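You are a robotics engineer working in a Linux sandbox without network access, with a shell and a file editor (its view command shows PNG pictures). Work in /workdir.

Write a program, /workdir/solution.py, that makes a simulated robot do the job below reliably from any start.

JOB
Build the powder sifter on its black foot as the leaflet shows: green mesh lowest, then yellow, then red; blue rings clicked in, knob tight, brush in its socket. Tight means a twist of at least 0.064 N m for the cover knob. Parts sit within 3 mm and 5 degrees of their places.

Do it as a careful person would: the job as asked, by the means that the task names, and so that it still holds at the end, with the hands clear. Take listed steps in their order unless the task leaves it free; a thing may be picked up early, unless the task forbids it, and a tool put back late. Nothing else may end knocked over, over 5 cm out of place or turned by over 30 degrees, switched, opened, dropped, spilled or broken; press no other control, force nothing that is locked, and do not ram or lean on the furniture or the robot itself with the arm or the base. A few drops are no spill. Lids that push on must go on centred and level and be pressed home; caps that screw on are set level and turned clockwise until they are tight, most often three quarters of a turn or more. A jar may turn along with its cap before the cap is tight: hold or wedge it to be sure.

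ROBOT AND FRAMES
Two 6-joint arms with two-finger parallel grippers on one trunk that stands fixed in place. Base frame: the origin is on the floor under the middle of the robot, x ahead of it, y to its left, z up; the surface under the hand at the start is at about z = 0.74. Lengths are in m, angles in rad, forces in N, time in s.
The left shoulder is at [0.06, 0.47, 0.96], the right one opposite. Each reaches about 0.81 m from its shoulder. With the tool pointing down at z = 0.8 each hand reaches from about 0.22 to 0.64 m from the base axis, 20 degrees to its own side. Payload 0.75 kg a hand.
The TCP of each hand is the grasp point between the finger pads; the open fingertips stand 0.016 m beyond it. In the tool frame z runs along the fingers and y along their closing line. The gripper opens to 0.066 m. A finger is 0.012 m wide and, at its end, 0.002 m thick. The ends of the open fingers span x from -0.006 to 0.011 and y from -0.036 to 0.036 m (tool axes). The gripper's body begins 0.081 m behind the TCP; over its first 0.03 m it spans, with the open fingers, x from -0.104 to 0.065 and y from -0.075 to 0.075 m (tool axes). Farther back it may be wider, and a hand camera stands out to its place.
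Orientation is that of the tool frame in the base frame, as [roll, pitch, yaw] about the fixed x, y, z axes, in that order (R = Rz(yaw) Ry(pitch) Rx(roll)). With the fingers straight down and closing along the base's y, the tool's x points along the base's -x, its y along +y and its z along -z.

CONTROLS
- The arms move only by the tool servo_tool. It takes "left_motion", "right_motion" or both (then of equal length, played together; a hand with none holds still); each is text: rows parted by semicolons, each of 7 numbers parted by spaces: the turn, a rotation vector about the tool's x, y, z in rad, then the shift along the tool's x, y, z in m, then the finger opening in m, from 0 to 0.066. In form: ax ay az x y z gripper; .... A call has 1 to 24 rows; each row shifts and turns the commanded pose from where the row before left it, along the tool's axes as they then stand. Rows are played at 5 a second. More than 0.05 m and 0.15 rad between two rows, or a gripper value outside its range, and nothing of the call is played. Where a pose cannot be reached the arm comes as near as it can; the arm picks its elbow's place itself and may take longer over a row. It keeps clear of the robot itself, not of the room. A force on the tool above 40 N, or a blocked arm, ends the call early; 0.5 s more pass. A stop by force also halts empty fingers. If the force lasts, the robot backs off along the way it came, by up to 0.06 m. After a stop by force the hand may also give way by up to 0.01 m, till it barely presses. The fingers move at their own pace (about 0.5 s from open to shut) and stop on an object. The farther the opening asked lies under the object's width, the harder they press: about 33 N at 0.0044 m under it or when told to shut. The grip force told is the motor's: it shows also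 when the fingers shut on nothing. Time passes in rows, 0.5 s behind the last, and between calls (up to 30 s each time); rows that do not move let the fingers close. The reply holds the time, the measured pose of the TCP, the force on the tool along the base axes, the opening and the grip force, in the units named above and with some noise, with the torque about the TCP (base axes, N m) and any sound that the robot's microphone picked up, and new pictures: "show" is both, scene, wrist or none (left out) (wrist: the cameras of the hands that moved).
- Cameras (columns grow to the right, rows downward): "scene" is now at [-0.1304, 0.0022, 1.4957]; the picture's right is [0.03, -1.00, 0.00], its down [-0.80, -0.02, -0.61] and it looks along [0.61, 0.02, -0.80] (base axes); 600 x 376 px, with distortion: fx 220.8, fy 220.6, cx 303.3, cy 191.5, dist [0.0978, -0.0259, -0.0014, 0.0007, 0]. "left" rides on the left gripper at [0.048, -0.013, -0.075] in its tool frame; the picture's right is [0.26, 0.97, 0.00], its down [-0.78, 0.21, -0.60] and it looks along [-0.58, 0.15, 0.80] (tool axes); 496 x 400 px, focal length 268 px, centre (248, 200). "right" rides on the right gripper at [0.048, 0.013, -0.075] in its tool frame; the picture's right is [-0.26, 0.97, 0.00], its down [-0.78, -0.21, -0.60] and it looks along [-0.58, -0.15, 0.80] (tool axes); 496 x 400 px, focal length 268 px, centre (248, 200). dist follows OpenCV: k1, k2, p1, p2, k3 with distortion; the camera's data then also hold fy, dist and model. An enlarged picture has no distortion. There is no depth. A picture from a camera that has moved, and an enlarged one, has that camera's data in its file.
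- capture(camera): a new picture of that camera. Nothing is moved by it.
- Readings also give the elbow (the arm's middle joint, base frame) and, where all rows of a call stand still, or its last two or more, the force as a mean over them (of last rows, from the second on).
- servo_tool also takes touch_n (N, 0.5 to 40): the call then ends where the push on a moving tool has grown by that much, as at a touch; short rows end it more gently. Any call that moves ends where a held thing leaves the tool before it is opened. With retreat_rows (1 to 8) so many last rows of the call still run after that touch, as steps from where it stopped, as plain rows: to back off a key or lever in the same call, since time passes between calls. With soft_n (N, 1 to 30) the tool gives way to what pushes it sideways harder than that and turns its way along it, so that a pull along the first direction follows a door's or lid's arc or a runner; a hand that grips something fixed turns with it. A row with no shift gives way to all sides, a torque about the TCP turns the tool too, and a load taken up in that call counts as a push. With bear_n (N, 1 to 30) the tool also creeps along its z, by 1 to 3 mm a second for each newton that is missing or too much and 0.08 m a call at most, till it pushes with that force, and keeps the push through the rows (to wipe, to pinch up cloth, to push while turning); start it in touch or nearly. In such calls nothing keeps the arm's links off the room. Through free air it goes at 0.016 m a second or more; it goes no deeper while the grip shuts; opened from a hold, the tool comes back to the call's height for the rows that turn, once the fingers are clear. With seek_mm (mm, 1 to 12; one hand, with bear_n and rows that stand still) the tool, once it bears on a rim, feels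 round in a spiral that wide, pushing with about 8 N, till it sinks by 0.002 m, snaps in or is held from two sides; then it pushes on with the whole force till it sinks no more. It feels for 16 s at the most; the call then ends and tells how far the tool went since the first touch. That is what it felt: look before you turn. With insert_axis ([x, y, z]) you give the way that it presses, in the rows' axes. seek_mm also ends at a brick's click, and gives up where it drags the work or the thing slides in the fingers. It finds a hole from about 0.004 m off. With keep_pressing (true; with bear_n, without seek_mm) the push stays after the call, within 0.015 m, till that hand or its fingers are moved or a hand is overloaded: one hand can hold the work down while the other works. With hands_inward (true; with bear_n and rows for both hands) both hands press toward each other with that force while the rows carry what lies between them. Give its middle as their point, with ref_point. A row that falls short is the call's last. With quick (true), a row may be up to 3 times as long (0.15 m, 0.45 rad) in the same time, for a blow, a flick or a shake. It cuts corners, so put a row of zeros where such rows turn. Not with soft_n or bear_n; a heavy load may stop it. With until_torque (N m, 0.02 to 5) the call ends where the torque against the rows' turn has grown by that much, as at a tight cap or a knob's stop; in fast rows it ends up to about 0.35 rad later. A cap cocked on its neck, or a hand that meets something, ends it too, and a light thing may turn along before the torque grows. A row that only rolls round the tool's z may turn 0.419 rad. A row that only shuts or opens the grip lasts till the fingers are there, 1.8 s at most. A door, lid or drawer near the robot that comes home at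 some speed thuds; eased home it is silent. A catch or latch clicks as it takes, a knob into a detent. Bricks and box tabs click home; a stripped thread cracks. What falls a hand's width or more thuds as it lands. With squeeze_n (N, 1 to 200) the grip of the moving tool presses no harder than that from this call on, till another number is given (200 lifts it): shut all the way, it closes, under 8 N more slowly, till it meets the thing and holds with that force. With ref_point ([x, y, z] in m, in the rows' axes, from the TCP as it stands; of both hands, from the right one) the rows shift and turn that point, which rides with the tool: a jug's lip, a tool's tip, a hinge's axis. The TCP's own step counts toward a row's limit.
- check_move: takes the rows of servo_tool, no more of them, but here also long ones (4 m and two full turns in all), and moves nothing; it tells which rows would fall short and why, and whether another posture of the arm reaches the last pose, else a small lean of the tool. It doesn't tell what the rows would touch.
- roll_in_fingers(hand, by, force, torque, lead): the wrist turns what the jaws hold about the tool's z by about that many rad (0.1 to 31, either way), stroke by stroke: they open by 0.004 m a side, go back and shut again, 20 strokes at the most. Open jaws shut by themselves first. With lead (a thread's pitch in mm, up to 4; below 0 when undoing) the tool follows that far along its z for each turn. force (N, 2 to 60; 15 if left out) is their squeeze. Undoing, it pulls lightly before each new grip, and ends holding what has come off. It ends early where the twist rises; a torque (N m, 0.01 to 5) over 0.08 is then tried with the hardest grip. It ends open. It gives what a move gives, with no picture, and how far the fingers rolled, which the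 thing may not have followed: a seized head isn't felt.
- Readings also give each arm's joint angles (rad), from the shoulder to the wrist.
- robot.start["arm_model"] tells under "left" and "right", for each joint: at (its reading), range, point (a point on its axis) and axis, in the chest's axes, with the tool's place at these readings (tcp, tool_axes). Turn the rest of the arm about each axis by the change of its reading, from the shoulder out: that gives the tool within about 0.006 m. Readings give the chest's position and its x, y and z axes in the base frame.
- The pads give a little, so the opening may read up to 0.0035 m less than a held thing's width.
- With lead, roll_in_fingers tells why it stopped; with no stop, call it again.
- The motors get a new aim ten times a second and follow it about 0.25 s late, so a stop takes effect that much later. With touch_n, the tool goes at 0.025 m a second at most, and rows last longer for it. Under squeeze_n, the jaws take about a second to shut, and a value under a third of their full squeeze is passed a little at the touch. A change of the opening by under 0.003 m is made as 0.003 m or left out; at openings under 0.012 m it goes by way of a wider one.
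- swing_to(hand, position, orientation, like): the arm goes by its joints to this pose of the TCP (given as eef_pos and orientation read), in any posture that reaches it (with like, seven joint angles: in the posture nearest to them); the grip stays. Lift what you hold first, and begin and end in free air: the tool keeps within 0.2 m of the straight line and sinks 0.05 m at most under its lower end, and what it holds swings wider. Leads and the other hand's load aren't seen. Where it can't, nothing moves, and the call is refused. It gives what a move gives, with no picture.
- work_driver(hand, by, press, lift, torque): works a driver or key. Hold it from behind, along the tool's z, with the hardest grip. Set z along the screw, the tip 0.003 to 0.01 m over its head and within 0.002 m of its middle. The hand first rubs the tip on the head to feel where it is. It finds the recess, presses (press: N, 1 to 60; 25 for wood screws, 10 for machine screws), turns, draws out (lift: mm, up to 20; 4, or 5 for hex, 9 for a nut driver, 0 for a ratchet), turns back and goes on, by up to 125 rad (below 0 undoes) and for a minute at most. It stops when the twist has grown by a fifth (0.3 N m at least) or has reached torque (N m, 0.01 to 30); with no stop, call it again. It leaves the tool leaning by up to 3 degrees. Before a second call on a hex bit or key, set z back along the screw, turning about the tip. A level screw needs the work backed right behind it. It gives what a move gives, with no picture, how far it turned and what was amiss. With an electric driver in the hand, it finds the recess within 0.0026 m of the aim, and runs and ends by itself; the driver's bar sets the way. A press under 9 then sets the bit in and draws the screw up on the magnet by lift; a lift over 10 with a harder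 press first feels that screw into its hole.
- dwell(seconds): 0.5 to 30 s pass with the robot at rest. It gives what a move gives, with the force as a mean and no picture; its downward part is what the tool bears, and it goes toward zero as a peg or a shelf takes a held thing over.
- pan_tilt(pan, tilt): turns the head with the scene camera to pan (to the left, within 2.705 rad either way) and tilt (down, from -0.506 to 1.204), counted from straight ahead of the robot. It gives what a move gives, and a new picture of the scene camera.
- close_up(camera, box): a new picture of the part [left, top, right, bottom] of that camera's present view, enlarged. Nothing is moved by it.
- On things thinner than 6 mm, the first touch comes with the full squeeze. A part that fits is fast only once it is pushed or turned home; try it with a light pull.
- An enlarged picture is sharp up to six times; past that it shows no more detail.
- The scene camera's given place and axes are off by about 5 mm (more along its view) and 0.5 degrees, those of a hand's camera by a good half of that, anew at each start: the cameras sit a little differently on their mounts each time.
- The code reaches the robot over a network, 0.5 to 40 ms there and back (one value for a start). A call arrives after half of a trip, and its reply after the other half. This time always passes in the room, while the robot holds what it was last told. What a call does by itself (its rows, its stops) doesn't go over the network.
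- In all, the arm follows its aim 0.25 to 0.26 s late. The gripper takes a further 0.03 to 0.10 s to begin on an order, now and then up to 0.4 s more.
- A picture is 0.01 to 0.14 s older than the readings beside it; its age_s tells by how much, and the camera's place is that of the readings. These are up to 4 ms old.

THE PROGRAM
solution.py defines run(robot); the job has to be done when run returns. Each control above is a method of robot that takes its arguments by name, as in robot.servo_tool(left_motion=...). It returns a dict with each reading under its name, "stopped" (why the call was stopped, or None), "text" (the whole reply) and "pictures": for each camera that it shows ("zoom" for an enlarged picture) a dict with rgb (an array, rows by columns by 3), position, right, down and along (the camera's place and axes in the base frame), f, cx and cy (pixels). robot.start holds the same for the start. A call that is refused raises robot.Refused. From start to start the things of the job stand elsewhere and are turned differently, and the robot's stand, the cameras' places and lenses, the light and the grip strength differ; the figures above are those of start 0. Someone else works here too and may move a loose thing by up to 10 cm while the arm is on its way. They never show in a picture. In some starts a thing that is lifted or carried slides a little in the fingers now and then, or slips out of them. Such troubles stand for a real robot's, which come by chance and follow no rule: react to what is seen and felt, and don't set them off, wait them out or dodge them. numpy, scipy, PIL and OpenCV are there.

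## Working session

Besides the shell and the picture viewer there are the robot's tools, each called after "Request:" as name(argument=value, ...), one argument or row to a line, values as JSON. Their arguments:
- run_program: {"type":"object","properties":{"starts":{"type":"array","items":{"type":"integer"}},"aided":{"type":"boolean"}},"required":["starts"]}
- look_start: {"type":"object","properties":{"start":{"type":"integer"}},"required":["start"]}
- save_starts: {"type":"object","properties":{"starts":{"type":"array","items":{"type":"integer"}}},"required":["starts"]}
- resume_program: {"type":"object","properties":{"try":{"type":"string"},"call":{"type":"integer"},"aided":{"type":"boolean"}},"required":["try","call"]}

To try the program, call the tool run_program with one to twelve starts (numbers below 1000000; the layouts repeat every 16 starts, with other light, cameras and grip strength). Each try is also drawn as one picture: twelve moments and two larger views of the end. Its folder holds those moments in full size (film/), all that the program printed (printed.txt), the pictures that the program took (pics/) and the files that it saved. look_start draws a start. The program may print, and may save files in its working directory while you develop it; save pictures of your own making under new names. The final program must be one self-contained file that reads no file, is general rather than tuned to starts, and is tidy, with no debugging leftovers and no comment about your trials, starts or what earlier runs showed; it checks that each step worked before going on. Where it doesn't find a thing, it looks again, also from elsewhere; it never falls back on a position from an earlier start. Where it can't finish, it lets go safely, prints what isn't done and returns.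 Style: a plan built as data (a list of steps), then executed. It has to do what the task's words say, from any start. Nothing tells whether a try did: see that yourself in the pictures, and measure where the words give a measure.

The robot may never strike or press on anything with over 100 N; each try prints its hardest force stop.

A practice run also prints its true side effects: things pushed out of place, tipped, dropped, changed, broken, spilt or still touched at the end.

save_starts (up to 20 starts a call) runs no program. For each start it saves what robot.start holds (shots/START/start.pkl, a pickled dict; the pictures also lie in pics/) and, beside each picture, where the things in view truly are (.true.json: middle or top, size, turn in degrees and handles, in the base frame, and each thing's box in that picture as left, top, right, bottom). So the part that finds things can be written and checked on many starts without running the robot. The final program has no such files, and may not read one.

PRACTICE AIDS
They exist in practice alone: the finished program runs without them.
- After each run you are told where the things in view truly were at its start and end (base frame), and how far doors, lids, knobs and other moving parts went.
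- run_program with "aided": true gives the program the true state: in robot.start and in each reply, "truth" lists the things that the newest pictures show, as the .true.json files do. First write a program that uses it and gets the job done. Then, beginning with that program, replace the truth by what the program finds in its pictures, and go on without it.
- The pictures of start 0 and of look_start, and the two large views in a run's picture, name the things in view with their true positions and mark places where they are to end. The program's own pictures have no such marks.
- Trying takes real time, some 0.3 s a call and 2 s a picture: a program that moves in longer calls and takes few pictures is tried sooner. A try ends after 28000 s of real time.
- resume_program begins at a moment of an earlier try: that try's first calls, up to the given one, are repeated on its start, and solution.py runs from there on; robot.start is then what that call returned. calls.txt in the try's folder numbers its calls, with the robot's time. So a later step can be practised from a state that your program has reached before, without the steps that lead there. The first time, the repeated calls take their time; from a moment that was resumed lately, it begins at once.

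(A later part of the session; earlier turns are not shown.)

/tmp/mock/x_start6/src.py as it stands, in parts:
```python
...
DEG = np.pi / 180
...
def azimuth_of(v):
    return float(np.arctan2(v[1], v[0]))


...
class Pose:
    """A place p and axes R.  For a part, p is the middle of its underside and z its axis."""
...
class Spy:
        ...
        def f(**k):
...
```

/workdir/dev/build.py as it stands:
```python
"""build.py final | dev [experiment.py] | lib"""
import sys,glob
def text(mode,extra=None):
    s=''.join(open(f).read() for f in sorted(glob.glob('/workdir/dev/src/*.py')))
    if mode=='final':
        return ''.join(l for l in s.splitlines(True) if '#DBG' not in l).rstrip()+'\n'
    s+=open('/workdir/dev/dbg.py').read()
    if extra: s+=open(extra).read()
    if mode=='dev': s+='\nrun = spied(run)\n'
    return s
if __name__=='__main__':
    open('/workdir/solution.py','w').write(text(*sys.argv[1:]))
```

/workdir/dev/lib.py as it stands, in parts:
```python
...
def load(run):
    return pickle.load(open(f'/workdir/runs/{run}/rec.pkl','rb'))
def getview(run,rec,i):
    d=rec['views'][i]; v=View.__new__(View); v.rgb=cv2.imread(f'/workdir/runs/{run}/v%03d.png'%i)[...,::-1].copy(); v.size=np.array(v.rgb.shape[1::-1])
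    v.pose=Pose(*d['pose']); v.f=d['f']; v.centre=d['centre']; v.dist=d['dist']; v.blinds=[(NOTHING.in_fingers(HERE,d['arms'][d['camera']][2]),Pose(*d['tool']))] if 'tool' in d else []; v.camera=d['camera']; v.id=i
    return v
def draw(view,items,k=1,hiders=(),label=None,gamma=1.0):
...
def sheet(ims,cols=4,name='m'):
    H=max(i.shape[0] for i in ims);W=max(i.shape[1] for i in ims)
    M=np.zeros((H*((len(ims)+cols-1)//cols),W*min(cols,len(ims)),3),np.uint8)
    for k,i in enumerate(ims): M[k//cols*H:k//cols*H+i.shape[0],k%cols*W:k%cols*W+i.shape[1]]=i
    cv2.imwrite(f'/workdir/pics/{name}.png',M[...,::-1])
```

Request:
run_program(
  starts=[912,913,914,915,916,917,918,919,920,921,922,923],
)

```text
start 912: the program ran to its end; ended at 1249 s after 1511 calls; force stops 0; side effects: none; picture: runs/031_start912/film.png
truly, at the start (base frame, m): sifter pan middle [0.55, 0.025, 0.77], turned -90.0 degrees; sifter frame middle [0.33, 0.025, 0.77], turned -90.0 degrees; green fine mesh middle [0.292, -0.212, 0.763], turned 30.0 degrees; lump sweeper middle [0.293, -0.086, 0.759], turned 28.0 degrees; sifter frame middle [0.33, 0.153, 0.77], turned -90.0 degrees; yellow medium mesh middle [0.373, -0.529, 0.763], turned -6.0 degrees; lump sweeper middle [0.451, 0.353, 0.753], turned 150.0 degrees; sifter frame middle [0.33, 0.281, 0.77], turned -90.0 degrees; red coarse mesh middle [0.307, -0.358, 0.763], turned 102.0 degrees; lump sweeper middle [0.44, -0.273, 0.759], turned 133.0 degrees; sifter cover middle [0.55, 0.153, 0.769], turned -90.0 degrees; sieve brush middle [0.55, 0.281, 0.811], turned -90.0 degrees; blue clamp ring middle [0.55, -0.245, 0.762], turned -90.0 degrees; blue clamp ring middle [0.55, -0.373, 0.762], turned -90.0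 degrees; blue clamp ring middle [0.586, -0.519, 0.762], turned -49.0 degrees; cover knob middle [0.468, -0.418, 0.761], turned -178.0 degrees
truly, at the end (base frame, m): sifter pan middle [0.489, -0.111, 0.784], turned -60.0 degrees; sifter frame middle [0.488, -0.11, 0.814], turned -83.0 degrees; sifter frame middle [0.489, -0.109, 0.856], turned -142.0 degrees; sifter frame middle [0.49, -0.109, 0.898], turned 176.0 degrees; sifter cover middle [0.49, -0.109, 0.938], turned 155.0 degrees; sieve brush middle [0.406, -0.109, 0.825], turned -8.0 degrees; blue clamp ring middle [0.49, -0.109, 0.918], turned -106.0 degrees; blue clamp ring middle [0.489, -0.109, 0.876], turned -47.0 degrees; blue clamp ring middle [0.488, -0.11, 0.834], turned 39.0 degrees; cover knob middle [0.49, -0.109, 0.953], turned 136.0 degrees
The sifter is built.

start 913: the program ran to its end; ended at 1220 s after 1451 calls; force stops 0; side effects: none; picture: runs/031_start913/film.png
truly, at the start (base frame, m): sifter pan middle [0.6, 0.125, 0.77], turned -90.0 degrees; sifter frame middle [0.363, 0.079, 0.77], turned 94.0 degrees; green fine mesh middle [0.336, -0.057, 0.763], turned 53.0 degrees; lump sweeper middle [0.491, 0.168, 0.759], turned -102.0 degrees; sifter frame middle [0.333, 0.249, 0.77], turned 8.0 degrees; yellow medium mesh middle [0.436, -0.424, 0.763], turned 28.0 degrees; lump sweeper middle [0.494, 0.409, 0.759], turned -117.0 degrees; sifter frame middle [0.38, 0.381, 0.77], turned -90.0 degrees; red coarse mesh middle [0.345, -0.251, 0.763], turned 87.0 degrees; lump sweeper middle [0.318, -0.362, 0.759], turned 119.0 degrees; sifter cover middle [0.545, 0.29, 0.769], turned -98.0 degrees; sieve brush middle [0.6, 0.381, 0.811], turned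 -90.0 degrees; blue clamp ring middle [0.6, -0.145, 0.762], turned -90.0 degrees; blue clamp ring middle [0.6, -0.273, 0.762], turned -90.0 degrees; blue clamp ring middle [0.609, -0.436, 0.762], turned -109.0 degrees; cover knob middle [0.488, -0.112, 0.761], turned -92.0 degrees
truly, at the end (base frame, m): sifter pan middle [0.539, -0.01, 0.784], turned 163.0 degrees; sifter frame middle [0.538, -0.009, 0.814], turned 118.0 degrees; sifter frame middle [0.54, -0.009, 0.856], turned 84.0 degrees; sifter frame middle [0.541, -0.009, 0.898], turned -74.0 degrees; sifter cover middle [0.541, -0.009, 0.938], turned 66.0 degrees; sieve brush middle [0.456, -0.01, 0.825], turned -12.0 degrees; blue clamp ring middle [0.54, -0.009, 0.876], turned -76.0 degrees; blue clamp ring middle [0.538, -0.009, 0.834], turned -4.0 degrees; blue clamp ring middle [0.541, -0.009, 0.918], turned -82.0 degrees; cover knob middle [0.541, -0.009, 0.953], turned 80.0 degrees
The sifter is built.

start 914: the program ran to its end; ended at 1371 s after 1103 calls; force stops 1, the hardest at 40 N; side effects: none; picture: runs/031_start914/film.png
truly, at the start (base frame, m): sifter pan middle [0.6, 0.125, 0.77], turned -90.0 degrees; sifter frame middle [0.334, 0.093, 0.77], turned 35.0 degrees; green fine mesh middle [0.341, -0.091, 0.763], turned -59.0 degrees; lump sweeper middle [0.666, 0.438, 0.757], turned -151.0 degrees; sifter frame middle [0.38, 0.253, 0.77], turned -90.0 degrees; yellow medium mesh middle [0.369, -0.45, 0.763], turned 85.0 degrees; lump sweeper middle [0.483, 0.44, 0.759], turned 110.0 degrees; sifter frame middle [0.346, 0.448, 0.766], turned -98.0 degrees; red coarse mesh middle [0.348, -0.234, 0.763], turned 136.0 degrees; lump sweeper middle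 [0.489, -0.184, 0.759], turned 81.0 degrees; sifter cover middle [0.495, 0.269, 0.769], turned 179.0 degrees; sieve brush middle [0.6, 0.381, 0.811], turned -90.0 degrees; blue clamp ring middle [0.6, -0.145, 0.762], turned -90.0 degrees; blue clamp ring middle [0.6, -0.273, 0.762], turned -90.0 degrees; blue clamp ring middle [0.591, -0.416, 0.762], turned 163.0 degrees; cover knob middle [0.474, -0.375, 0.761], turned 31.0 degrees
truly, at the end (base frame, m): sifter pan middle [0.539, -0.011, 0.784], turned -126.0 degrees; sifter frame middle [0.539, -0.011, 0.814], turned 46.0 degrees; sifter frame middle [0.539, -0.011, 0.856], turned -54.0 degrees; sifter frame middle [0.539, -0.01, 0.898], turned -171.0 degrees; sifter cover middle [0.539, -0.01, 0.938], turned -75.0 degrees; sieve brush middle [0.455, -0.01, 0.825], turned -26.0 degrees; blue clamp ring middle [0.539, -0.011, 0.876], turned -139.0 degrees; blue clamp ring middle [0.539, -0.011, 0.834], turned -39.0 degrees; blue clamp ring middle [0.539, -0.01, 0.918], turned -159.0 degrees; cover knob middle [0.539, -0.01, 0.953], turned -11.0 degrees
The sifter is built.

start 915: the program ran to its end; ended at 1273 s after 1223 calls; force stops 0; side effects: none; picture: runs/031_start915/film.png
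truly, at the start (base frame, m): sifter pan middle [0.6, 0.125, 0.77], turned -90.0 degrees; sifter frame middle [0.336, 0.126, 0.77], turned -84.0 degrees; green fine mesh middle [0.333, -0.143, 0.763], turned -137.0 degrees; lump sweeper middle [0.488, 0.401, 0.759], turned 56.0 degrees; sifter frame middle [0.38, 0.253, 0.77], turned -90.0 degrees; yellow medium mesh middle [0.344, -0.431, 0.763], turned 148.0 degrees; lump sweeper middle [0.459, 0.107, 0.759], turned -1.0 degrees; sifter frame middle [0.38, 0.381, 0.77], turned -90.0 degrees; red coarse mesh middle [0.356, -0.292, 0.763], turned -62.0 degrees; lump sweeper middle [0.373, 0.003, 0.759], turned 106.0 degrees; sifter cover middle [0.572, 0.259, 0.769], turned -157.0 degrees; sieve brush middle [0.6, 0.381, 0.811], turned -90.0 degrees; blue clamp ring middle [0.6, -0.145, 0.762], turned -90.0 degrees; blue clamp ring middle [0.6, -0.273, 0.762], turned -90.0 degrees; blue clamp ring middle [0.59, -0.442, 0.762], turned -106.0 degrees; cover knob middle [0.463, -0.453, 0.761], turned 14.0 degrees
truly, at the end (base frame, m): sifter pan middle [0.539, -0.011, 0.784], turned -125.0 degrees; sifter frame middle [0.539, -0.01, 0.814], turned -80.0 degrees; sifter frame middle [0.539, -0.01, 0.856], turned -22.0 degrees; sifter frame middle [0.54, -0.01, 0.898], turned -67.0 degrees; sifter cover middle [0.539, -0.009, 0.938], turned -10.0 degrees; sieve brush middle [0.456, -0.009, 0.825], turned -11.0 degrees; blue clamp ring middle [0.54, -0.01, 0.918], turned -91.0 degrees; blue clamp ring middle [0.539, -0.01, 0.876], turned -44.0 degrees; blue clamp ring middle [0.539, -0.01, 0.834], turned -14.0 degrees; cover knob middle [0.539, -0.009, 0.953], turned -148.0 degrees
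The sifter is built.

start 916: the program ran to its end; ended at 1211 s after 1067 calls; force stops 0; side effects: none; picture: runs/031_start916/film.png
truly, at the start (base frame, m): sifter pan middle [0.6, 0.125, 0.77], turned -90.0 degrees; sifter frame middle [0.344, 0.062, 0.77], turned 121.0 degrees; green fine mesh middle [0.34, -0.083, 0.763], turned -25.0 degrees; lump sweeper middle [0.48, 0.119, 0.759], turned -113.0 degrees; sifter frame middle [0.38, 0.253, 0.77], turned -90.0 degrees; yellow medium mesh middle [0.478, -0.445, 0.763], turned -1.0 degrees; lump sweeper middle [0.488, 0.293, 0.759], turned -88.0 degrees; sifter frame middle [0.487, 0.437, 0.77], turned -151.0 degrees; red coarse mesh middle [0.45, -0.322, 0.763], turned 91.0 degrees; lump sweeper middle [0.311, -0.346, 0.757], turned -88.0 degrees; sifter cover middle [0.627, 0.276, 0.769], turned 8.0 degrees; sieve brush middle [0.6, 0.381, 0.811], turned -90.0 degrees; blue clamp ring middle [0.6, -0.145, 0.762], turned -90.0 degrees; blue clamp ring middle [0.6, -0.273, 0.762], turned -90.0 degrees; blue clamp ring middle [0.62, -0.462, 0.76], turned 34.0 degrees; cover knob middle [0.358, -0.418, 0.761], turned 20.0 degrees
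truly, at the end (base frame, m): sifter pan middle [0.539, -0.01, 0.784], turned -123.0 degrees; sifter frame middle [0.539, -0.01, 0.814], turned 136.0 degrees; sifter frame middle [0.539, -0.009, 0.856], turned -30.0 degrees; sifter frame middle [0.54, -0.009, 0.898], turned -122.0 degrees; sifter cover middle [0.54, -0.009, 0.938], turned -161.0 degrees; sieve brush middle [0.456, -0.009, 0.825], turned -11.0 degrees; blue clamp ring middle [0.54, -0.009, 0.918], turned -113.0 degrees; blue clamp ring middle [0.539, -0.009, 0.876], turned -46.0 degrees; blue clamp ring middle [0.539, -0.01, 0.834], turned 134.0 degrees; cover knob middle [0.54, -0.009, 0.953], turned -10.0 degrees
The sifter is built.

start 917: the program ran to its end; ended at 1273 s after 1287 calls; force stops 0; side effects: none; picture: runs/031_start917/film.png
truly, at the start (base frame, m): sifter pan middle [0.6, 0.025, 0.77], turned -90.0 degrees; sifter frame middle [0.38, 0.025, 0.77], turned -90.0 degrees; green fine mesh middle [0.38, -0.245, 0.763], turned -90.0 degrees; lump sweeper middle [0.489, 0.173, 0.759], turned -93.0 degrees; sifter frame middle [0.338, 0.19, 0.77], turned -38.0 degrees; yellow medium mesh middle [0.416, -0.542, 0.763], turned 176.0 degrees; lump sweeper middle [0.502, 0.339, 0.76], turned -128.0 degrees; sifter frame middle [0.339, 0.35, 0.766], turned -64.0 degrees; red coarse mesh middle [0.349, -0.388, 0.763], turned 9.0 degrees; lump sweeper middle [0.355, -0.136, 0.759], turned -72.0 degrees; sifter cover middle [0.609, 0.18, 0.769], turned 13.0 degrees; sieve brush middle [0.6, 0.281, 0.811], turned -90.0 degrees; blue clamp ring middle [0.6, -0.245, 0.762], turned -90.0 degrees; blue clamp ring middle [0.6, -0.373, 0.762], turned -90.0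 degrees; blue clamp ring middle [0.662, -0.564, 0.757], turned 40.0 degrees; cover knob middle [0.464, -0.396, 0.761], turned -47.0 degrees
truly, at the end (base frame, m): sifter pan middle [0.54, -0.11, 0.784], turned -63.0 degrees; sifter frame middle [0.539, -0.11, 0.814], turned -98.0 degrees; sifter frame middle [0.538, -0.111, 0.856], turned -87.0 degrees; sifter frame middle [0.538, -0.11, 0.898], turned 131.0 degrees; sifter cover middle [0.539, -0.11, 0.938], turned -135.0 degrees; sieve brush middle [0.456, -0.11, 0.825], turned -26.0 degrees; blue clamp ring middle [0.538, -0.111, 0.876], turned -114.0 degrees; blue clamp ring middle [0.539, -0.11, 0.834], turned -65.0 degrees; blue clamp ring middle [0.538, -0.11, 0.918], turned 23.0 degrees; cover knob middle [0.539, -0.11, 0.953], turned -90.0 degrees
The sifter is built.

start 918: the program ran to its end; ended at 1295 s after 1343 calls; force stops 0; side effects: none; picture: runs/031_start918/film.png
truly, at the start (base frame, m): sifter pan middle [0.55, 0.125, 0.77], turned -90.0 degrees; sifter frame middle [0.303, 0.089, 0.77], turned 139.0 degrees; green fine mesh middle [0.278, -0.106, 0.763], turned -12.0 degrees; lump sweeper middle [0.44, 0.182, 0.759], turned -90.0 degrees; sifter frame middle [0.33, 0.253, 0.77], turned -90.0 degrees; yellow medium mesh middle [0.372, -0.438, 0.763], turned 10.0 degrees; lump sweeper middle [0.467, 0.415, 0.759], turned -177.0 degrees; sifter frame middle [0.339, 0.41, 0.77], turned 127.0 degrees; red coarse mesh middle [0.316, -0.252, 0.763], turned 91.0 degrees; lump sweeper middle [0.392, -0.134, 0.759], turned -32.0 degrees; sifter cover middle [0.558, 0.292, 0.769], turned 8.0 degrees; sieve brush middle [0.55, 0.381, 0.811], turned -90.0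 degrees; blue clamp ring middle [0.55, -0.145, 0.762], turned -90.0 degrees; blue clamp ring middle [0.55, -0.273, 0.762], turned -90.0 degrees; blue clamp ring middle [0.526, -0.466, 0.76], turned 6.0 degrees; cover knob middle [0.431, -0.316, 0.761], turned 48.0 degrees
truly, at the end (base frame, m): sifter pan middle [0.489, -0.009, 0.784], turned -137.0 degrees; sifter frame middle [0.49, -0.009, 0.814], turned 125.0 degrees; sifter frame middle [0.49, -0.01, 0.856], turned -16.0 degrees; sifter frame middle [0.49, -0.011, 0.898], turned 131.0 degrees; sifter cover middle [0.49, -0.01, 0.938], turned 172.0 degrees; sieve brush middle [0.406, -0.009, 0.825], turned 6.0 degrees; blue clamp ring middle [0.49, -0.01, 0.876], turned -116.0 degrees; blue clamp ring middle [0.49, -0.009, 0.834], turned -50.0 degrees; blue clamp ring middle [0.49, -0.011, 0.918], turned 78.0 degrees; cover knob middle [0.49, -0.01, 0.953], turned -115.0 degrees
The sifter is built.

start 919: the program ran to its end; ended at 1322 s after 1426 calls; force stops 0; side effects: none; picture: runs/031_start919/film.png
truly, at the start (base frame, m): sifter pan middle [0.523, 0.144, 0.77], turned -164.0 degrees; sifter frame middle [0.361, 0.086, 0.77], turned 87.0 degrees; green fine mesh middle [0.38, -0.145, 0.763], turned -90.0 degrees; lump sweeper middle [0.516, 0.41, 0.759], turned 89.0 degrees; sifter frame middle [0.332, 0.236, 0.77], turned -7.0 degrees; yellow medium mesh middle [0.388, -0.454, 0.763], turned 71.0 degrees; lump sweeper middle [0.626, 0.442, 0.759], turned -93.0 degrees; sifter frame middle [0.367, 0.428, 0.77], turned -113.0 degrees; red coarse mesh middle [0.33, -0.277, 0.763], turned 26.0 degrees; lump sweeper middle [0.39, -0.022, 0.759], turned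 -86.0 degrees; sifter cover middle [0.627, 0.287, 0.769], turned 83.0 degrees; sieve brush middle [0.6, 0.381, 0.811], turned -90.0 degrees; blue clamp ring middle [0.6, -0.145, 0.762], turned -90.0 degrees; blue clamp ring middle [0.6, -0.273, 0.762], turned -90.0 degrees; blue clamp ring middle [0.644, -0.464, 0.757], turned -33.0 degrees; cover knob middle [0.512, -0.363, 0.761], turned 26.0 degrees
truly, at the end (base frame, m): sifter pan middle [0.539, -0.011, 0.784], turned -116.0 degrees; sifter frame middle [0.539, -0.01, 0.856], turned 14.0 degrees; sifter frame middle [0.539, -0.01, 0.814], turned 63.0 degrees; sifter frame middle [0.54, -0.009, 0.898], turned -94.0 degrees; sifter cover middle [0.54, -0.01, 0.938], turned -100.0 degrees; sieve brush middle [0.456, -0.01, 0.825], turned -2.0 degrees; blue clamp ring middle [0.54, -0.009, 0.918], turned -119.0 degrees; blue clamp ring middle [0.539, -0.01, 0.834], turned -51.0 degrees; blue clamp ring middle [0.539, -0.01, 0.876], turned 27.0 degrees; cover knob middle [0.54, -0.01, 0.953], turned 19.0 degrees
The sifter is built.

start 920: the program ran to its end; ended at 1455 s after 1686 calls; force stops 0; side effects: none; picture: runs/031_start920/film.png
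truly, at the start (base frame, m): sifter pan middle [0.65, 0.125, 0.77], turned -90.0 degrees; sifter frame middle [0.407, 0.057, 0.77], turned -27.0 degrees; green fine mesh middle [0.403, -0.126, 0.763], turned 139.0 degrees; lump sweeper middle [0.53, 0.146, 0.759], turned -48.0 degrees; sifter frame middle [0.411, 0.213, 0.77], turned -173.0 degrees; yellow medium mesh middle [0.451, -0.403, 0.763], turned 0.0 degrees; lump sweeper middle [0.532, 0.307, 0.759], turned 26.0 degrees; sifter frame middle [0.515, 0.451, 0.768], turned 13.0 degrees; red coarse mesh middle [0.391, -0.268, 0.763], turned 168.0 degrees; lump sweeper middle [0.532, -0.182, 0.759], turned 38.0 degrees; sifter cover middle [0.65, 0.253, 0.769], turned -90.0 degrees; sieve brush middle [0.65, 0.381, 0.811], turned -90.0 degrees; blue clamp ring middle [0.65, -0.145, 0.762], turned -90.0 degrees; blue clamp ring middle [0.65, -0.273, 0.762], turned -90.0 degrees; blue clamp ring middle [0.669, -0.434, 0.762], turned -66.0 degrees; cover knob middle [0.564, -0.326, 0.761], turned 56.0 degrees
truly, at the end (base frame, m): sifter pan middle [0.588, -0.009, 0.784], turned -136.0 degrees; sifter frame middle [0.589, -0.008, 0.814], turned 1.0 degrees; sifter frame middle [0.589, -0.009, 0.856], turned -90.0 degrees; sifter frame middle [0.589, -0.009, 0.898], turned -163.0 degrees; sifter cover middle [0.591, -0.01, 0.938], turned -115.0 degrees; sieve brush middle [0.506, -0.009, 0.825], turned -35.0 degrees; blue clamp ring middle [0.589, -0.009, 0.918], turned -94.0 degrees; blue clamp ring middle [0.589, -0.009, 0.876], turned -144.0 degrees; blue clamp ring middle [0.589, -0.008, 0.834], turned 0.0 degrees; cover knob middle [0.591, -0.01, 0.953], turned 83.0 degrees
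The sifter is built.

start 921: the program ran to its end; ended at 1305 s after 1163 calls; force stops 0; side effects: none; picture: runs/031_start921/film.png
truly, at the start (base frame, m): sifter pan middle [0.6, 0.075, 0.77], turned -90.0 degrees; sifter frame middle [0.354, 0.009, 0.77], turned 170.0 degrees; green fine mesh middle [0.38, -0.195, 0.763], turned -90.0 degrees; lump sweeper middle [0.476, 0.136, 0.759], turned 5.0 degrees; sifter frame middle [0.38, 0.203, 0.77], turned -90.0 degrees; yellow medium mesh middle [0.368, -0.501, 0.763], turned 24.0 degrees; lump sweeper middle [0.517, 0.31, 0.759], turned 33.0 degrees; sifter frame middle [0.38, 0.331, 0.77], turned -90.0 degrees; red coarse mesh middle [0.37, -0.343, 0.763], turned 19.0 degrees; lump sweeper middle [0.476, -0.483, 0.759], turned 171.0 degrees; sifter cover middle [0.6, 0.203, 0.769], turned -90.0 degrees; sieve brush middle [0.6, 0.331, 0.811], turned -90.0 degrees; blue clamp ring middle [0.6, -0.195, 0.762], turned -90.0 degrees; blue clamp ring middle [0.6, -0.323, 0.762], turned -90.0 degrees; blue clamp ring middle [0.615, -0.512, 0.761], turned 175.0 degrees; cover knob middle [0.381, -0.11, 0.761], turned -121.0 degrees
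truly, at the end (base frame, m): sifter pan middle [0.539, -0.061, 0.784], turned -140.0 degrees; sifter frame middle [0.539, -0.06, 0.814], turned 179.0 degrees; sifter frame middle [0.538, -0.061, 0.856], turned -32.0 degrees; sifter frame middle [0.539, -0.06, 0.898], turned -161.0 degrees; sifter cover middle [0.539, -0.06, 0.938], turned 168.0 degrees; sieve brush middle [0.456, -0.059, 0.825], turned -12.0 degrees; blue clamp ring middle [0.538, -0.061, 0.876], turned -112.0 degrees; blue clamp ring middle [0.539, -0.06, 0.834], turned -29.0 degrees; blue clamp ring middle [0.539, -0.06, 0.918], turned -125.0 degrees; cover knob middle [0.539, -0.06, 0.953], turned -162.0 degrees
The sifter is built.

start 922: the program ran to its end; ended at 1330 s after 1747 calls; force stops 0; side effects: none; picture: runs/031_start922/film.png
truly, at the start (base frame, m): sifter pan middle [0.504, 0.293, 0.77], turned 178.0 degrees; sifter frame middle [0.331, 0.054, 0.77], turned -2.0 degrees; green fine mesh middle [0.368, -0.085, 0.763], turned -70.0 degrees; lump sweeper middle [0.436, 0.153, 0.759], turned -104.0 degrees; sifter frame middle [0.363, 0.284, 0.77], turned 135.0 degrees; yellow medium mesh middle [0.379, -0.418, 0.761], turned 129.0 degrees; lump sweeper middle [0.521, 0.436, 0.759], turned 138.0 degrees; sifter frame middle [0.337, 0.487, 0.766], turned 69.0 degrees; red coarse mesh middle [0.346, -0.211, 0.763], turned 86.0 degrees; lump sweeper middle [0.481, -0.127, 0.759], turned -153.0 degrees; sifter cover middle [0.647, 0.337, 0.769], turned 12.0 degrees; sieve brush middle [0.6, 0.431, 0.811], turned -90.0 degrees; blue clamp ring middle [0.6, -0.095, 0.762], turned -90.0 degrees; blue clamp ring middle [0.6, -0.223, 0.762], turned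 -90.0 degrees; blue clamp ring middle [0.597, -0.389, 0.762], turned 79.0 degrees; cover knob middle [0.44, -0.239, 0.761], turned 52.0 degrees
truly, at the end (base frame, m): sifter pan middle [0.539, 0.04, 0.784], turned -83.0 degrees; sifter frame middle [0.539, 0.04, 0.856], turned -108.0 degrees; sifter frame middle [0.539, 0.041, 0.814], turned 79.0 degrees; sifter frame middle [0.54, 0.04, 0.898], turned -121.0 degrees; sifter cover middle [0.54, 0.041, 0.938], turned -165.0 degrees; sieve brush middle [0.456, 0.04, 0.826], turned -11.0 degrees; blue clamp ring middle [0.54, 0.04, 0.918], turned -71.0 degrees; blue clamp ring middle [0.539, 0.04, 0.876], turned -162.0 degrees; blue clamp ring middle [0.539, 0.041, 0.834], turned 178.0 degrees; cover knob middle [0.54, 0.041, 0.953], turned 65.0 degrees
The sifter is built.

start 923: the program ran to its end; ended at 1279 s after 1097 calls; force stops 0; side effects: none; picture: runs/031_start923/film.png
truly, at the start (base frame, m): sifter pan middle [0.364, -0.103, 0.77], turned -71.0 degrees; sifter frame middle [0.38, 0.025, 0.77], turned -90.0 degrees; green fine mesh middle [0.38, -0.245, 0.763], turned -90.0 degrees; lump sweeper middle [0.478, -0.238, 0.759], turned 82.0 degrees; sifter frame middle [0.38, 0.153, 0.77], turned -90.0 degrees; yellow medium mesh middle [0.467, -0.541, 0.763], turned 2.0 degrees; sifter frame middle [0.347, 0.348, 0.766], turned 40.0 degrees; red coarse mesh middle [0.38, -0.373, 0.763], turned -90.0 degrees; lump sweeper middle [0.342, -0.531, 0.759], turned -106.0 degrees; sifter cover middle [0.509, 0.069, 0.769], turned -67.0 degrees; sieve brush middle [0.6, 0.281, 0.811], turned -90.0 degrees; blue clamp ring middle [0.6, -0.245, 0.762], turned -90.0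 degrees; blue clamp ring middle [0.6, -0.373, 0.762], turned -90.0 degrees; blue clamp ring middle [0.668, -0.531, 0.758], turned 167.0 degrees; cover knob middle [0.434, -0.456, 0.761], turned -26.0 degrees; sifter parts board middle [0.49, -0.11, 0.757], turned -90.0 degrees
truly, at the end (base frame, m): sifter pan middle [0.539, -0.109, 0.784], turned 0.0 degrees; sifter frame middle [0.538, -0.109, 0.814], turned -119.0 degrees; sifter frame middle [0.539, -0.108, 0.856], turned -167.0 degrees; sifter frame middle [0.539, -0.109, 0.898], turned -163.0 degrees; sifter cover middle [0.54, -0.109, 0.938], turned 100.0 degrees; sieve brush middle [0.457, -0.11, 0.825], turned -36.0 degrees; blue clamp ring middle [0.539, -0.108, 0.876], turned -128.0 degrees; blue clamp ring middle [0.538, -0.109, 0.834], turned -94.0 degrees; blue clamp ring middle [0.539, -0.109, 0.918], turned 100.0 degrees; cover knob middle [0.54, -0.109, 0.953], turned 91.0 degrees
The sifter is built.
```

```bash
cd /workdir/runs; grep -e SETBACK -e 'heard: pop' -e 'thud' -e 'passed its limit' -e 'out of reach' -e ASKEW 031*/log.txt | sed 's/\/log.txt:/ /' | cut -c1-220; n=$(grep 'passed its limit' 031_start914/log.txt | sed 's/^\[\([0-9]*\).*/\1/'); grep -v -e ' option ' -e grain -e 'fit#' 031_start914/log.txt | awk -F'[][ ]' -v n=$n '$2>=n-30 && $2<=n+40' | cut -c1-200; cd ../dev; python t54.py 31 | head -8
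```

```text
031_start912 [968 684s] SETBACK the left arm was stopped on its way
031_start912 [1474 1217s] ASKEW brush [ 0.9727 -1.1894  4.4003] [-0.0328  0.3485] 0.7139157290461953
031_start912 [1488 1225s] ASKEW brush [-1.5837  3.5687  3.9058] [-0.4068  0.1228] 0.6290488320184473
031_start912 [1491 1233s] SETBACK the foot is not seen in its place
031_start912 [1504 1237s] ASKEW brush [-1.6602  3.8996  4.7093] [-0.6189  0.2012] 0.6235623971319884
031_start913 [43 28s] SETBACK the pan is not where it was
031_start914 [72 81s] SETBACK the right arm was stopped on its way
031_start914 [229 284s] SETBACK the sweeper is not where it was
031_start914 [610 738s]    TEXT swing_to ['stopped (left hand): the force on the tool passed its limit at 40 N (the readings are from after the stop); the commanded pose is now the measured one']
031_start914 [610 738s] SETBACK the left arm was stopped on its way
031_start914 [1095 1361s] ASKEW brush [ 0.0695 -2.2106  4.3932] [0.1998 0.0795] 0.715891936192192
031_start915 [1215 1262s] ASKEW brush [ 0.7901 -0.3123  4.2937] [-0.0497 -0.1726] 0.7230002489071322
031_start918 [211 209s] SETBACK the sweeper is not where it was
031_start918 [308 284s] SETBACK the frame has slipped out
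031_start918 [318 293s] ASKEW frame [7.8788 5.7141 3.6147] [-12.3177  -8.5837] 0.5554312603767204
031_start918 [331 304s] ASKEW frame [8.2277 5.1685 3.4857] [-12.5229  -8.2731] 0.7398329841998414
031_start919 [813 660s] SETBACK the sweeper is not seen in the fingers
031_start919 [824 667s] SETBACK the sweeper is not seen in the fingers
031_start920 [999 739s] SETBACK the left arm was stopped on its way
031_start920 [1189 915s] SETBACK the knob is not seen on the cover
031_start921 [1155 1294s] ASKEW brush [ 0.2228 -0.2807  3.5735] [0.2021 0.2217] 0.6782742376812582
031_start922 [96 68s] SETBACK the frame is not where it was
031_start922 [574 400s] SETBACK the ring is not where it was
[583 710s] SEATED ring [-0.0306  0.4398 -0.6154] [-0.1101  0.1505] least 0.35 0.7238831497377515
[583 710s] STEP sweeper
[594 715s] choice 1.519931903013974
[594 715s] plan left lean 41 [0.668  0.4362 0.7523] True
[597 721s] choice 2.329688420744093
[597 721s] plan left lean 46 [0.6678 0.4378 0.7419] True
[602 727s]    miss [-2.4703 -3.0339 -2.825 ] q [-0.099  0.922  1.138  0.648  0.775 -0.784]
[604 730s]    miss [-1.6805 -1.2985 -1.9521] q [-0.096  0.929  1.124  0.632  0.792 -0.773]
[607 733s]    at grasp [-0.1067  1.5748 -1.3407] [-0.1  0.5  2.7]
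[608 735s]    width 0.0195
[610 738s]    TEXT swing_to ['stopped (left hand): the force on the tool passed its limit at 40 N (the readings are from after the stop); the commanded pose is now the measured one']
[610 738s] SETBACK the left arm was stopped on its way
[620 747s]    twofold [-1.0532  2.7815 -0.6644] [-1.3142  0.1243]
[620 747s]    gap [  6.5273  -0.7716 -55.8171] tilt [-3.7981  7.8203] [-9.6  9.2 -1.1] w 19.5
[624 751s]    twofold [ 0.1056  3.0937 -1.6826] [-1.4724  0.6266]
[624 751s]    gap [ -3.9972  -0.8586 -30.7131] tilt [ 0.6055 -0.3668] [-0.8  0.7  3.1] w 19.5
[628 755s]    twofold [-0.4557  2.8208 -1.7642] [-1.0966  0.196 ]
[628 755s]    gap [  1.202   -1.4787 -20.8134] tilt [-0.1493  0.2683] [-7.5  8.5 -0.8] w 19.5
[632 759s]    twofold [-1.1578  3.2628 -1.45  ] [ 0.6424 -0.5366]
[632 759s]    gap [ -0.1838   1.2816 -24.3838] tilt [-2.3583  1.1475] [-3.   4.8  0. ] w 19.5
[636 761s]    twofold [-0.9149  2.5248 -1.7275] [0.3392 0.1898]
[636 761s]    gap [  0.6402   0.9333 -14.3175] tilt [-1.7799  0.3167] [ 1.  -0.8  2.9] w 19.5
[640 762s]    twofold [-0.5198  1.991  -2.9493] [-1.1516  0.2803]
[640 762s]    gap [ 0.782   0.8593 -8.4157] tilt [-0.1724  0.2493] [ 0.8 -0.7  4.5] w 19.5
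[644 768s] SEATED sweeper [-0.1467 -0.3911  0.3897] [-0.0592 -0.3054] least 0.35 0.6636489113378808
[644 768s] STEP cover
[644 768s] choice 1.2042771838760875
[644 768s] plan left lean 46 [0.494  0.2653 0.7529] True
[650 776s]    miss [-4.2691 -1.4046 -4.2131] q [ 0.754  0.696  1.6   -0.981  1.112  2.133]
6434 [0.  0.  1.5 6.1] [ 0.  10.7 15.7 19.2]
dip 13 side 1 031_start919 1265 right 6 [-0.  1. 27.] 0.0564 None
dip 13 side 1 031_start919 1348 right 6 [ 0.  1. 27.] 0.0564 None
dip 12 side 1 031_start922 1627 left 6 [ 2.  0. 28.] 0.0558 None
dip 12 side 2 031_start917 1204 right 6 [ 0.  2. 28.] 0.0563 None
dip 12 side 2 031_start923 1041 right 5 [ 0.  2. 28.] 0.0564 None
dip 11 side 2 031_start918 1140 right 5 [-0.  2. 29.] 0.0565 None
dip 8 side 1 031_start918 1259 right 5 [ 0.  2. 32.] 0.0565 None
```

```bash
cd /workdir/dev; cat > t55.py <<'E'
from lib import *
for run,lo,hi in (('031_start914',604,616),('030_start498',526,533)):
  rec=load(run)
  for a in rec['arm']:
    if lo<=a['call']<=hi and a['side']=='left':
        p=Pose(*a['pose']); aim=Pose(*a['aim'])
        print(a['call'],a['kind'],p.p,'lean %.0f az %.0f'%(np.arccos(-p.R[2,2])/DEG,azimuth_of(p.R[:,2])/DEG),'aim',aim.p,'q',a['q'],'F',a['force'],a['torque'],'w %.1f'%(a['width']*1e3))
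  for c in range(lo,hi):
    n,k,r=rec['calls'][c-1]
    if n=='swing_to': print(c,np.round(k['position'],3),np.round(k['like'],2),r['t'])
  print([ (f['shape'],np.round(f['pose'][0],3),round(f['score'],2)) for f in rec['fits'] if f['shape']=='brush'][:9])
run='031_start914'; rec=load(run)
ids=[i for i,v in enumerate(rec['views']) if 583<v['call']<622 and (v['camera']!='scene' or i>0 and rec['views'][i]['call']==rec['views'][i-1]['call'])]
ims=[draw(getview(run,rec,i),[],label=str(rec['views'][i]['call'])) for i in ids]
ims=[i if i.shape[1]<600 else cv2.resize(i[100:500,300:796],(496,400)) for i in ims]
sheet(ims[:12],4)
E
python t55.py; grep TIGHT ../runs/031*/log.txt | cut -c1-120
```

```text
605 servo [0.6722 0.4418 0.7709] lean 34 az -45 aim [0.6742 0.4398 0.7762] q [-0.093  0.939  1.162  0.668  0.757 -0.81 ] F [1.7 1.2 3.2] [-0.02  0.24 -0.22] w 44.0
607 servo [0.6697 0.441  0.7644] lean 34 az -45 aim [0.6723 0.4383 0.771 ] q [-0.091  0.944  1.176  0.679  0.742 -0.826] F [-0.1  0.5  2.7] [-0.02  0.22 -0.18] w 44.0
608 servo [0.6704 0.4406 0.7642] lean 34 az -44 aim [0.6723 0.4383 0.771 ] q [-0.091  0.944  1.182  0.689  0.731 -0.834] F [7.3 1.8 3.8] [-0.1   0.14 -0.2 ] w 19.5
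609 servo [0.6628 0.4401 0.7855] lean 33 az -46 aim [0.6695 0.4382 0.811 ] q [-0.089  0.888  1.201  0.637  0.782 -0.775] F [10.5  1.4 -7.3] [ 0.05 -0.22  0.2 ] w 19.5
610 swing [0.6155 0.3173 0.8679] lean 36 az -31 aim [0.6155 0.3173 0.8679] q [ 0.197  0.548  1.569  0.468  0.464 -0.51 ] F [-1.5  4.9 -1.6] [-0.33  0.21 -0.34] w 19.5
611 servo [0.6351 0.3665 0.9052] lean 36 az -28 aim [0.6214 0.3161 0.9295] q [ 0.105  0.518  1.477  0.4    0.588 -0.424] F [ 1.2  0.2 -5.7] [-0.06 -0.25  0.17] w 19.5
612 swing [0.4443 0.0782 0.9806] lean 46 az -45 aim [0.4452 0.0784 0.9986] q [ 0.796  0.243  1.728 -0.007  0.377  0.01 ] F [ 7.5 -8.2 -0.9] [ 0.12  0.24 -0.03] w 19.5
608 [0.445 0.078 0.999] [ 0.79  0.21  0.    1.72 -0.01  0.37  0.01] 737.8
610 [0.445 0.078 0.999] [ 0.79  0.21  0.    1.72 -0.01  0.37  0.01] 741.0
611 [ 0.531 -0.134  1.053] [ 0.42  0.63  0.    0.8   0.6   1.45 -1.21] 743.1
615 [0.445 0.078 0.999] [ 0.79  0.21  0.    1.72 -0.01  0.37  0.01] 745.6
[('brush', array([0.599, 0.385, 0.756]), 0.78), ('brush', array([0.605, 0.388, 0.751]), 0.74), ('brush', array([0.571, 0.369, 0.752]), 0.38), ('brush', array([0.596, 0.376, 0.755]), 0.76), ('brush', array([0.568, 0.36 , 0.751]), 0.38), ('brush', array([0.602, 0.379, 0.75 ]), 0.72), ('brush', array([0.597, 0.376, 0.755]), 0.76), ('brush', array([0.579, 0.367, 0.753]), 0.45), ('brush', array([0.62 , 0.388, 0.751]), 0.34)]
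526 servo [0.6716 0.4421 0.7726] lean 34 az -45 aim [0.6739 0.4401 0.7776] q [-0.094  0.937  1.157  0.665  0.77  -0.81 ] F [2.4 1.3 2.6] [ 0.    0.25 -0.2 ] w 44.0
528 servo [0.6689 0.4398 0.7653] lean 33 az -45 aim [0.6723 0.4384 0.7705] q [-0.091  0.944  1.175  0.677  0.75  -0.826] F [2.  0.3 3.4] [-0.05  0.22 -0.18] w 44.0
529 servo [0.67   0.4391 0.7651] lean 34 az -45 aim [0.6723 0.4384 0.7705] q [-0.089  0.944  1.176  0.684  0.744 -0.834] F [4.8 1.  2.4] [ 0.01  0.19 -0.18] w 20.0
530 servo [0.6634 0.44   0.7865] lean 33 az -47 aim [0.6695 0.4383 0.8105] q [-0.093  0.892  1.194  0.644  0.792 -0.778] F [13.6  1.4 -6.5] [ 0.01 -0.22  0.18] w 20.0
531 swing [0.4457 0.0766 0.9836] lean 45 az -45 aim [0.4459 0.077  1.0016] q [ 0.798  0.246  1.71  -0.014  0.393  0.021] F [ 8.2 -7.5 -0.4] [0.09 0.23 0.02] w 19.7
531 [0.446 0.077 1.002] [ 0.8   0.22  0.    1.71 -0.01  0.38  0.02] 612.8
532 [ 0.531 -0.131  1.056] [ 0.43  0.64  0.    0.77  0.6   1.47 -1.19] 614.9
[('brush', array([0.603, 0.38 , 0.755]), 0.69), ('brush', array([0.584, 0.37 , 0.754]), 0.34), ('brush', array([0.609, 0.383, 0.749]), 0.66), ('brush', array([0.599, 0.376, 0.755]), 0.7), ('brush', array([0.581, 0.366, 0.753]), 0.36), ('brush', array([0.621, 0.387, 0.752]), 0.31), ('brush', array([0.593, 0.389, 0.749]), 0.64), ('brush', array([0.593, 0.389, 0.75 ]), 0.65), ('brush', array([0.597, 0.365, 0.76 ]), 0.31)]
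../runs/031_start912/log.txt:[192 138s]    TIGHT route right clear 7 wanted 16
../runs/031_start912/log.txt:[192 138s]    TIGHT route right clear 7 wanted 16
../runs/031_start912/log.txt:[210 159s]    TIGHT route right clear 10 wanted 22
../runs/031_start912/log.txt:[210 159s]    TIGHT route right clear 10 wanted 22
../runs/031_start912/log.txt:[1411 1181s]    TIGHT route left clear 19 wanted 25
../runs/031_start912/log.txt:[1411 1181s]    TIGHT route left clear 19 wanted 25
../runs/031_start917/log.txt:[610 595s]    TIGHT route right clear 13 wanted 19
../runs/031_start917/log.txt:[610 595s]    TIGHT route right clear 13 wanted 19
../runs/031_start918/log.txt:[685 655s]    TIGHT route left clear 20 wanted 22
../runs/031_start918/log.txt:[685 655s]    TIGHT route left clear 20 wanted 22
../runs/031_start918/log.txt:[1291 1254s]    TIGHT route left clear 8 wanted 25
../runs/031_start918/log.txt:[1292 1256s]    TIGHT route left clear 8 wanted 25
../runs/031_start923/log.txt:[576 603s]    TIGHT route right clear 14 wanted 25
../runs/031_start923/log.txt:[576 603s]    TIGHT route right clear 14 wanted 25
../runs/031_start923/log.txt:[592 624s]    TIGHT route right clear 5 wanted 8
../runs/031_start923/log.txt:[592 624s]    TIGHT route right clear 5 wanted 8
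```

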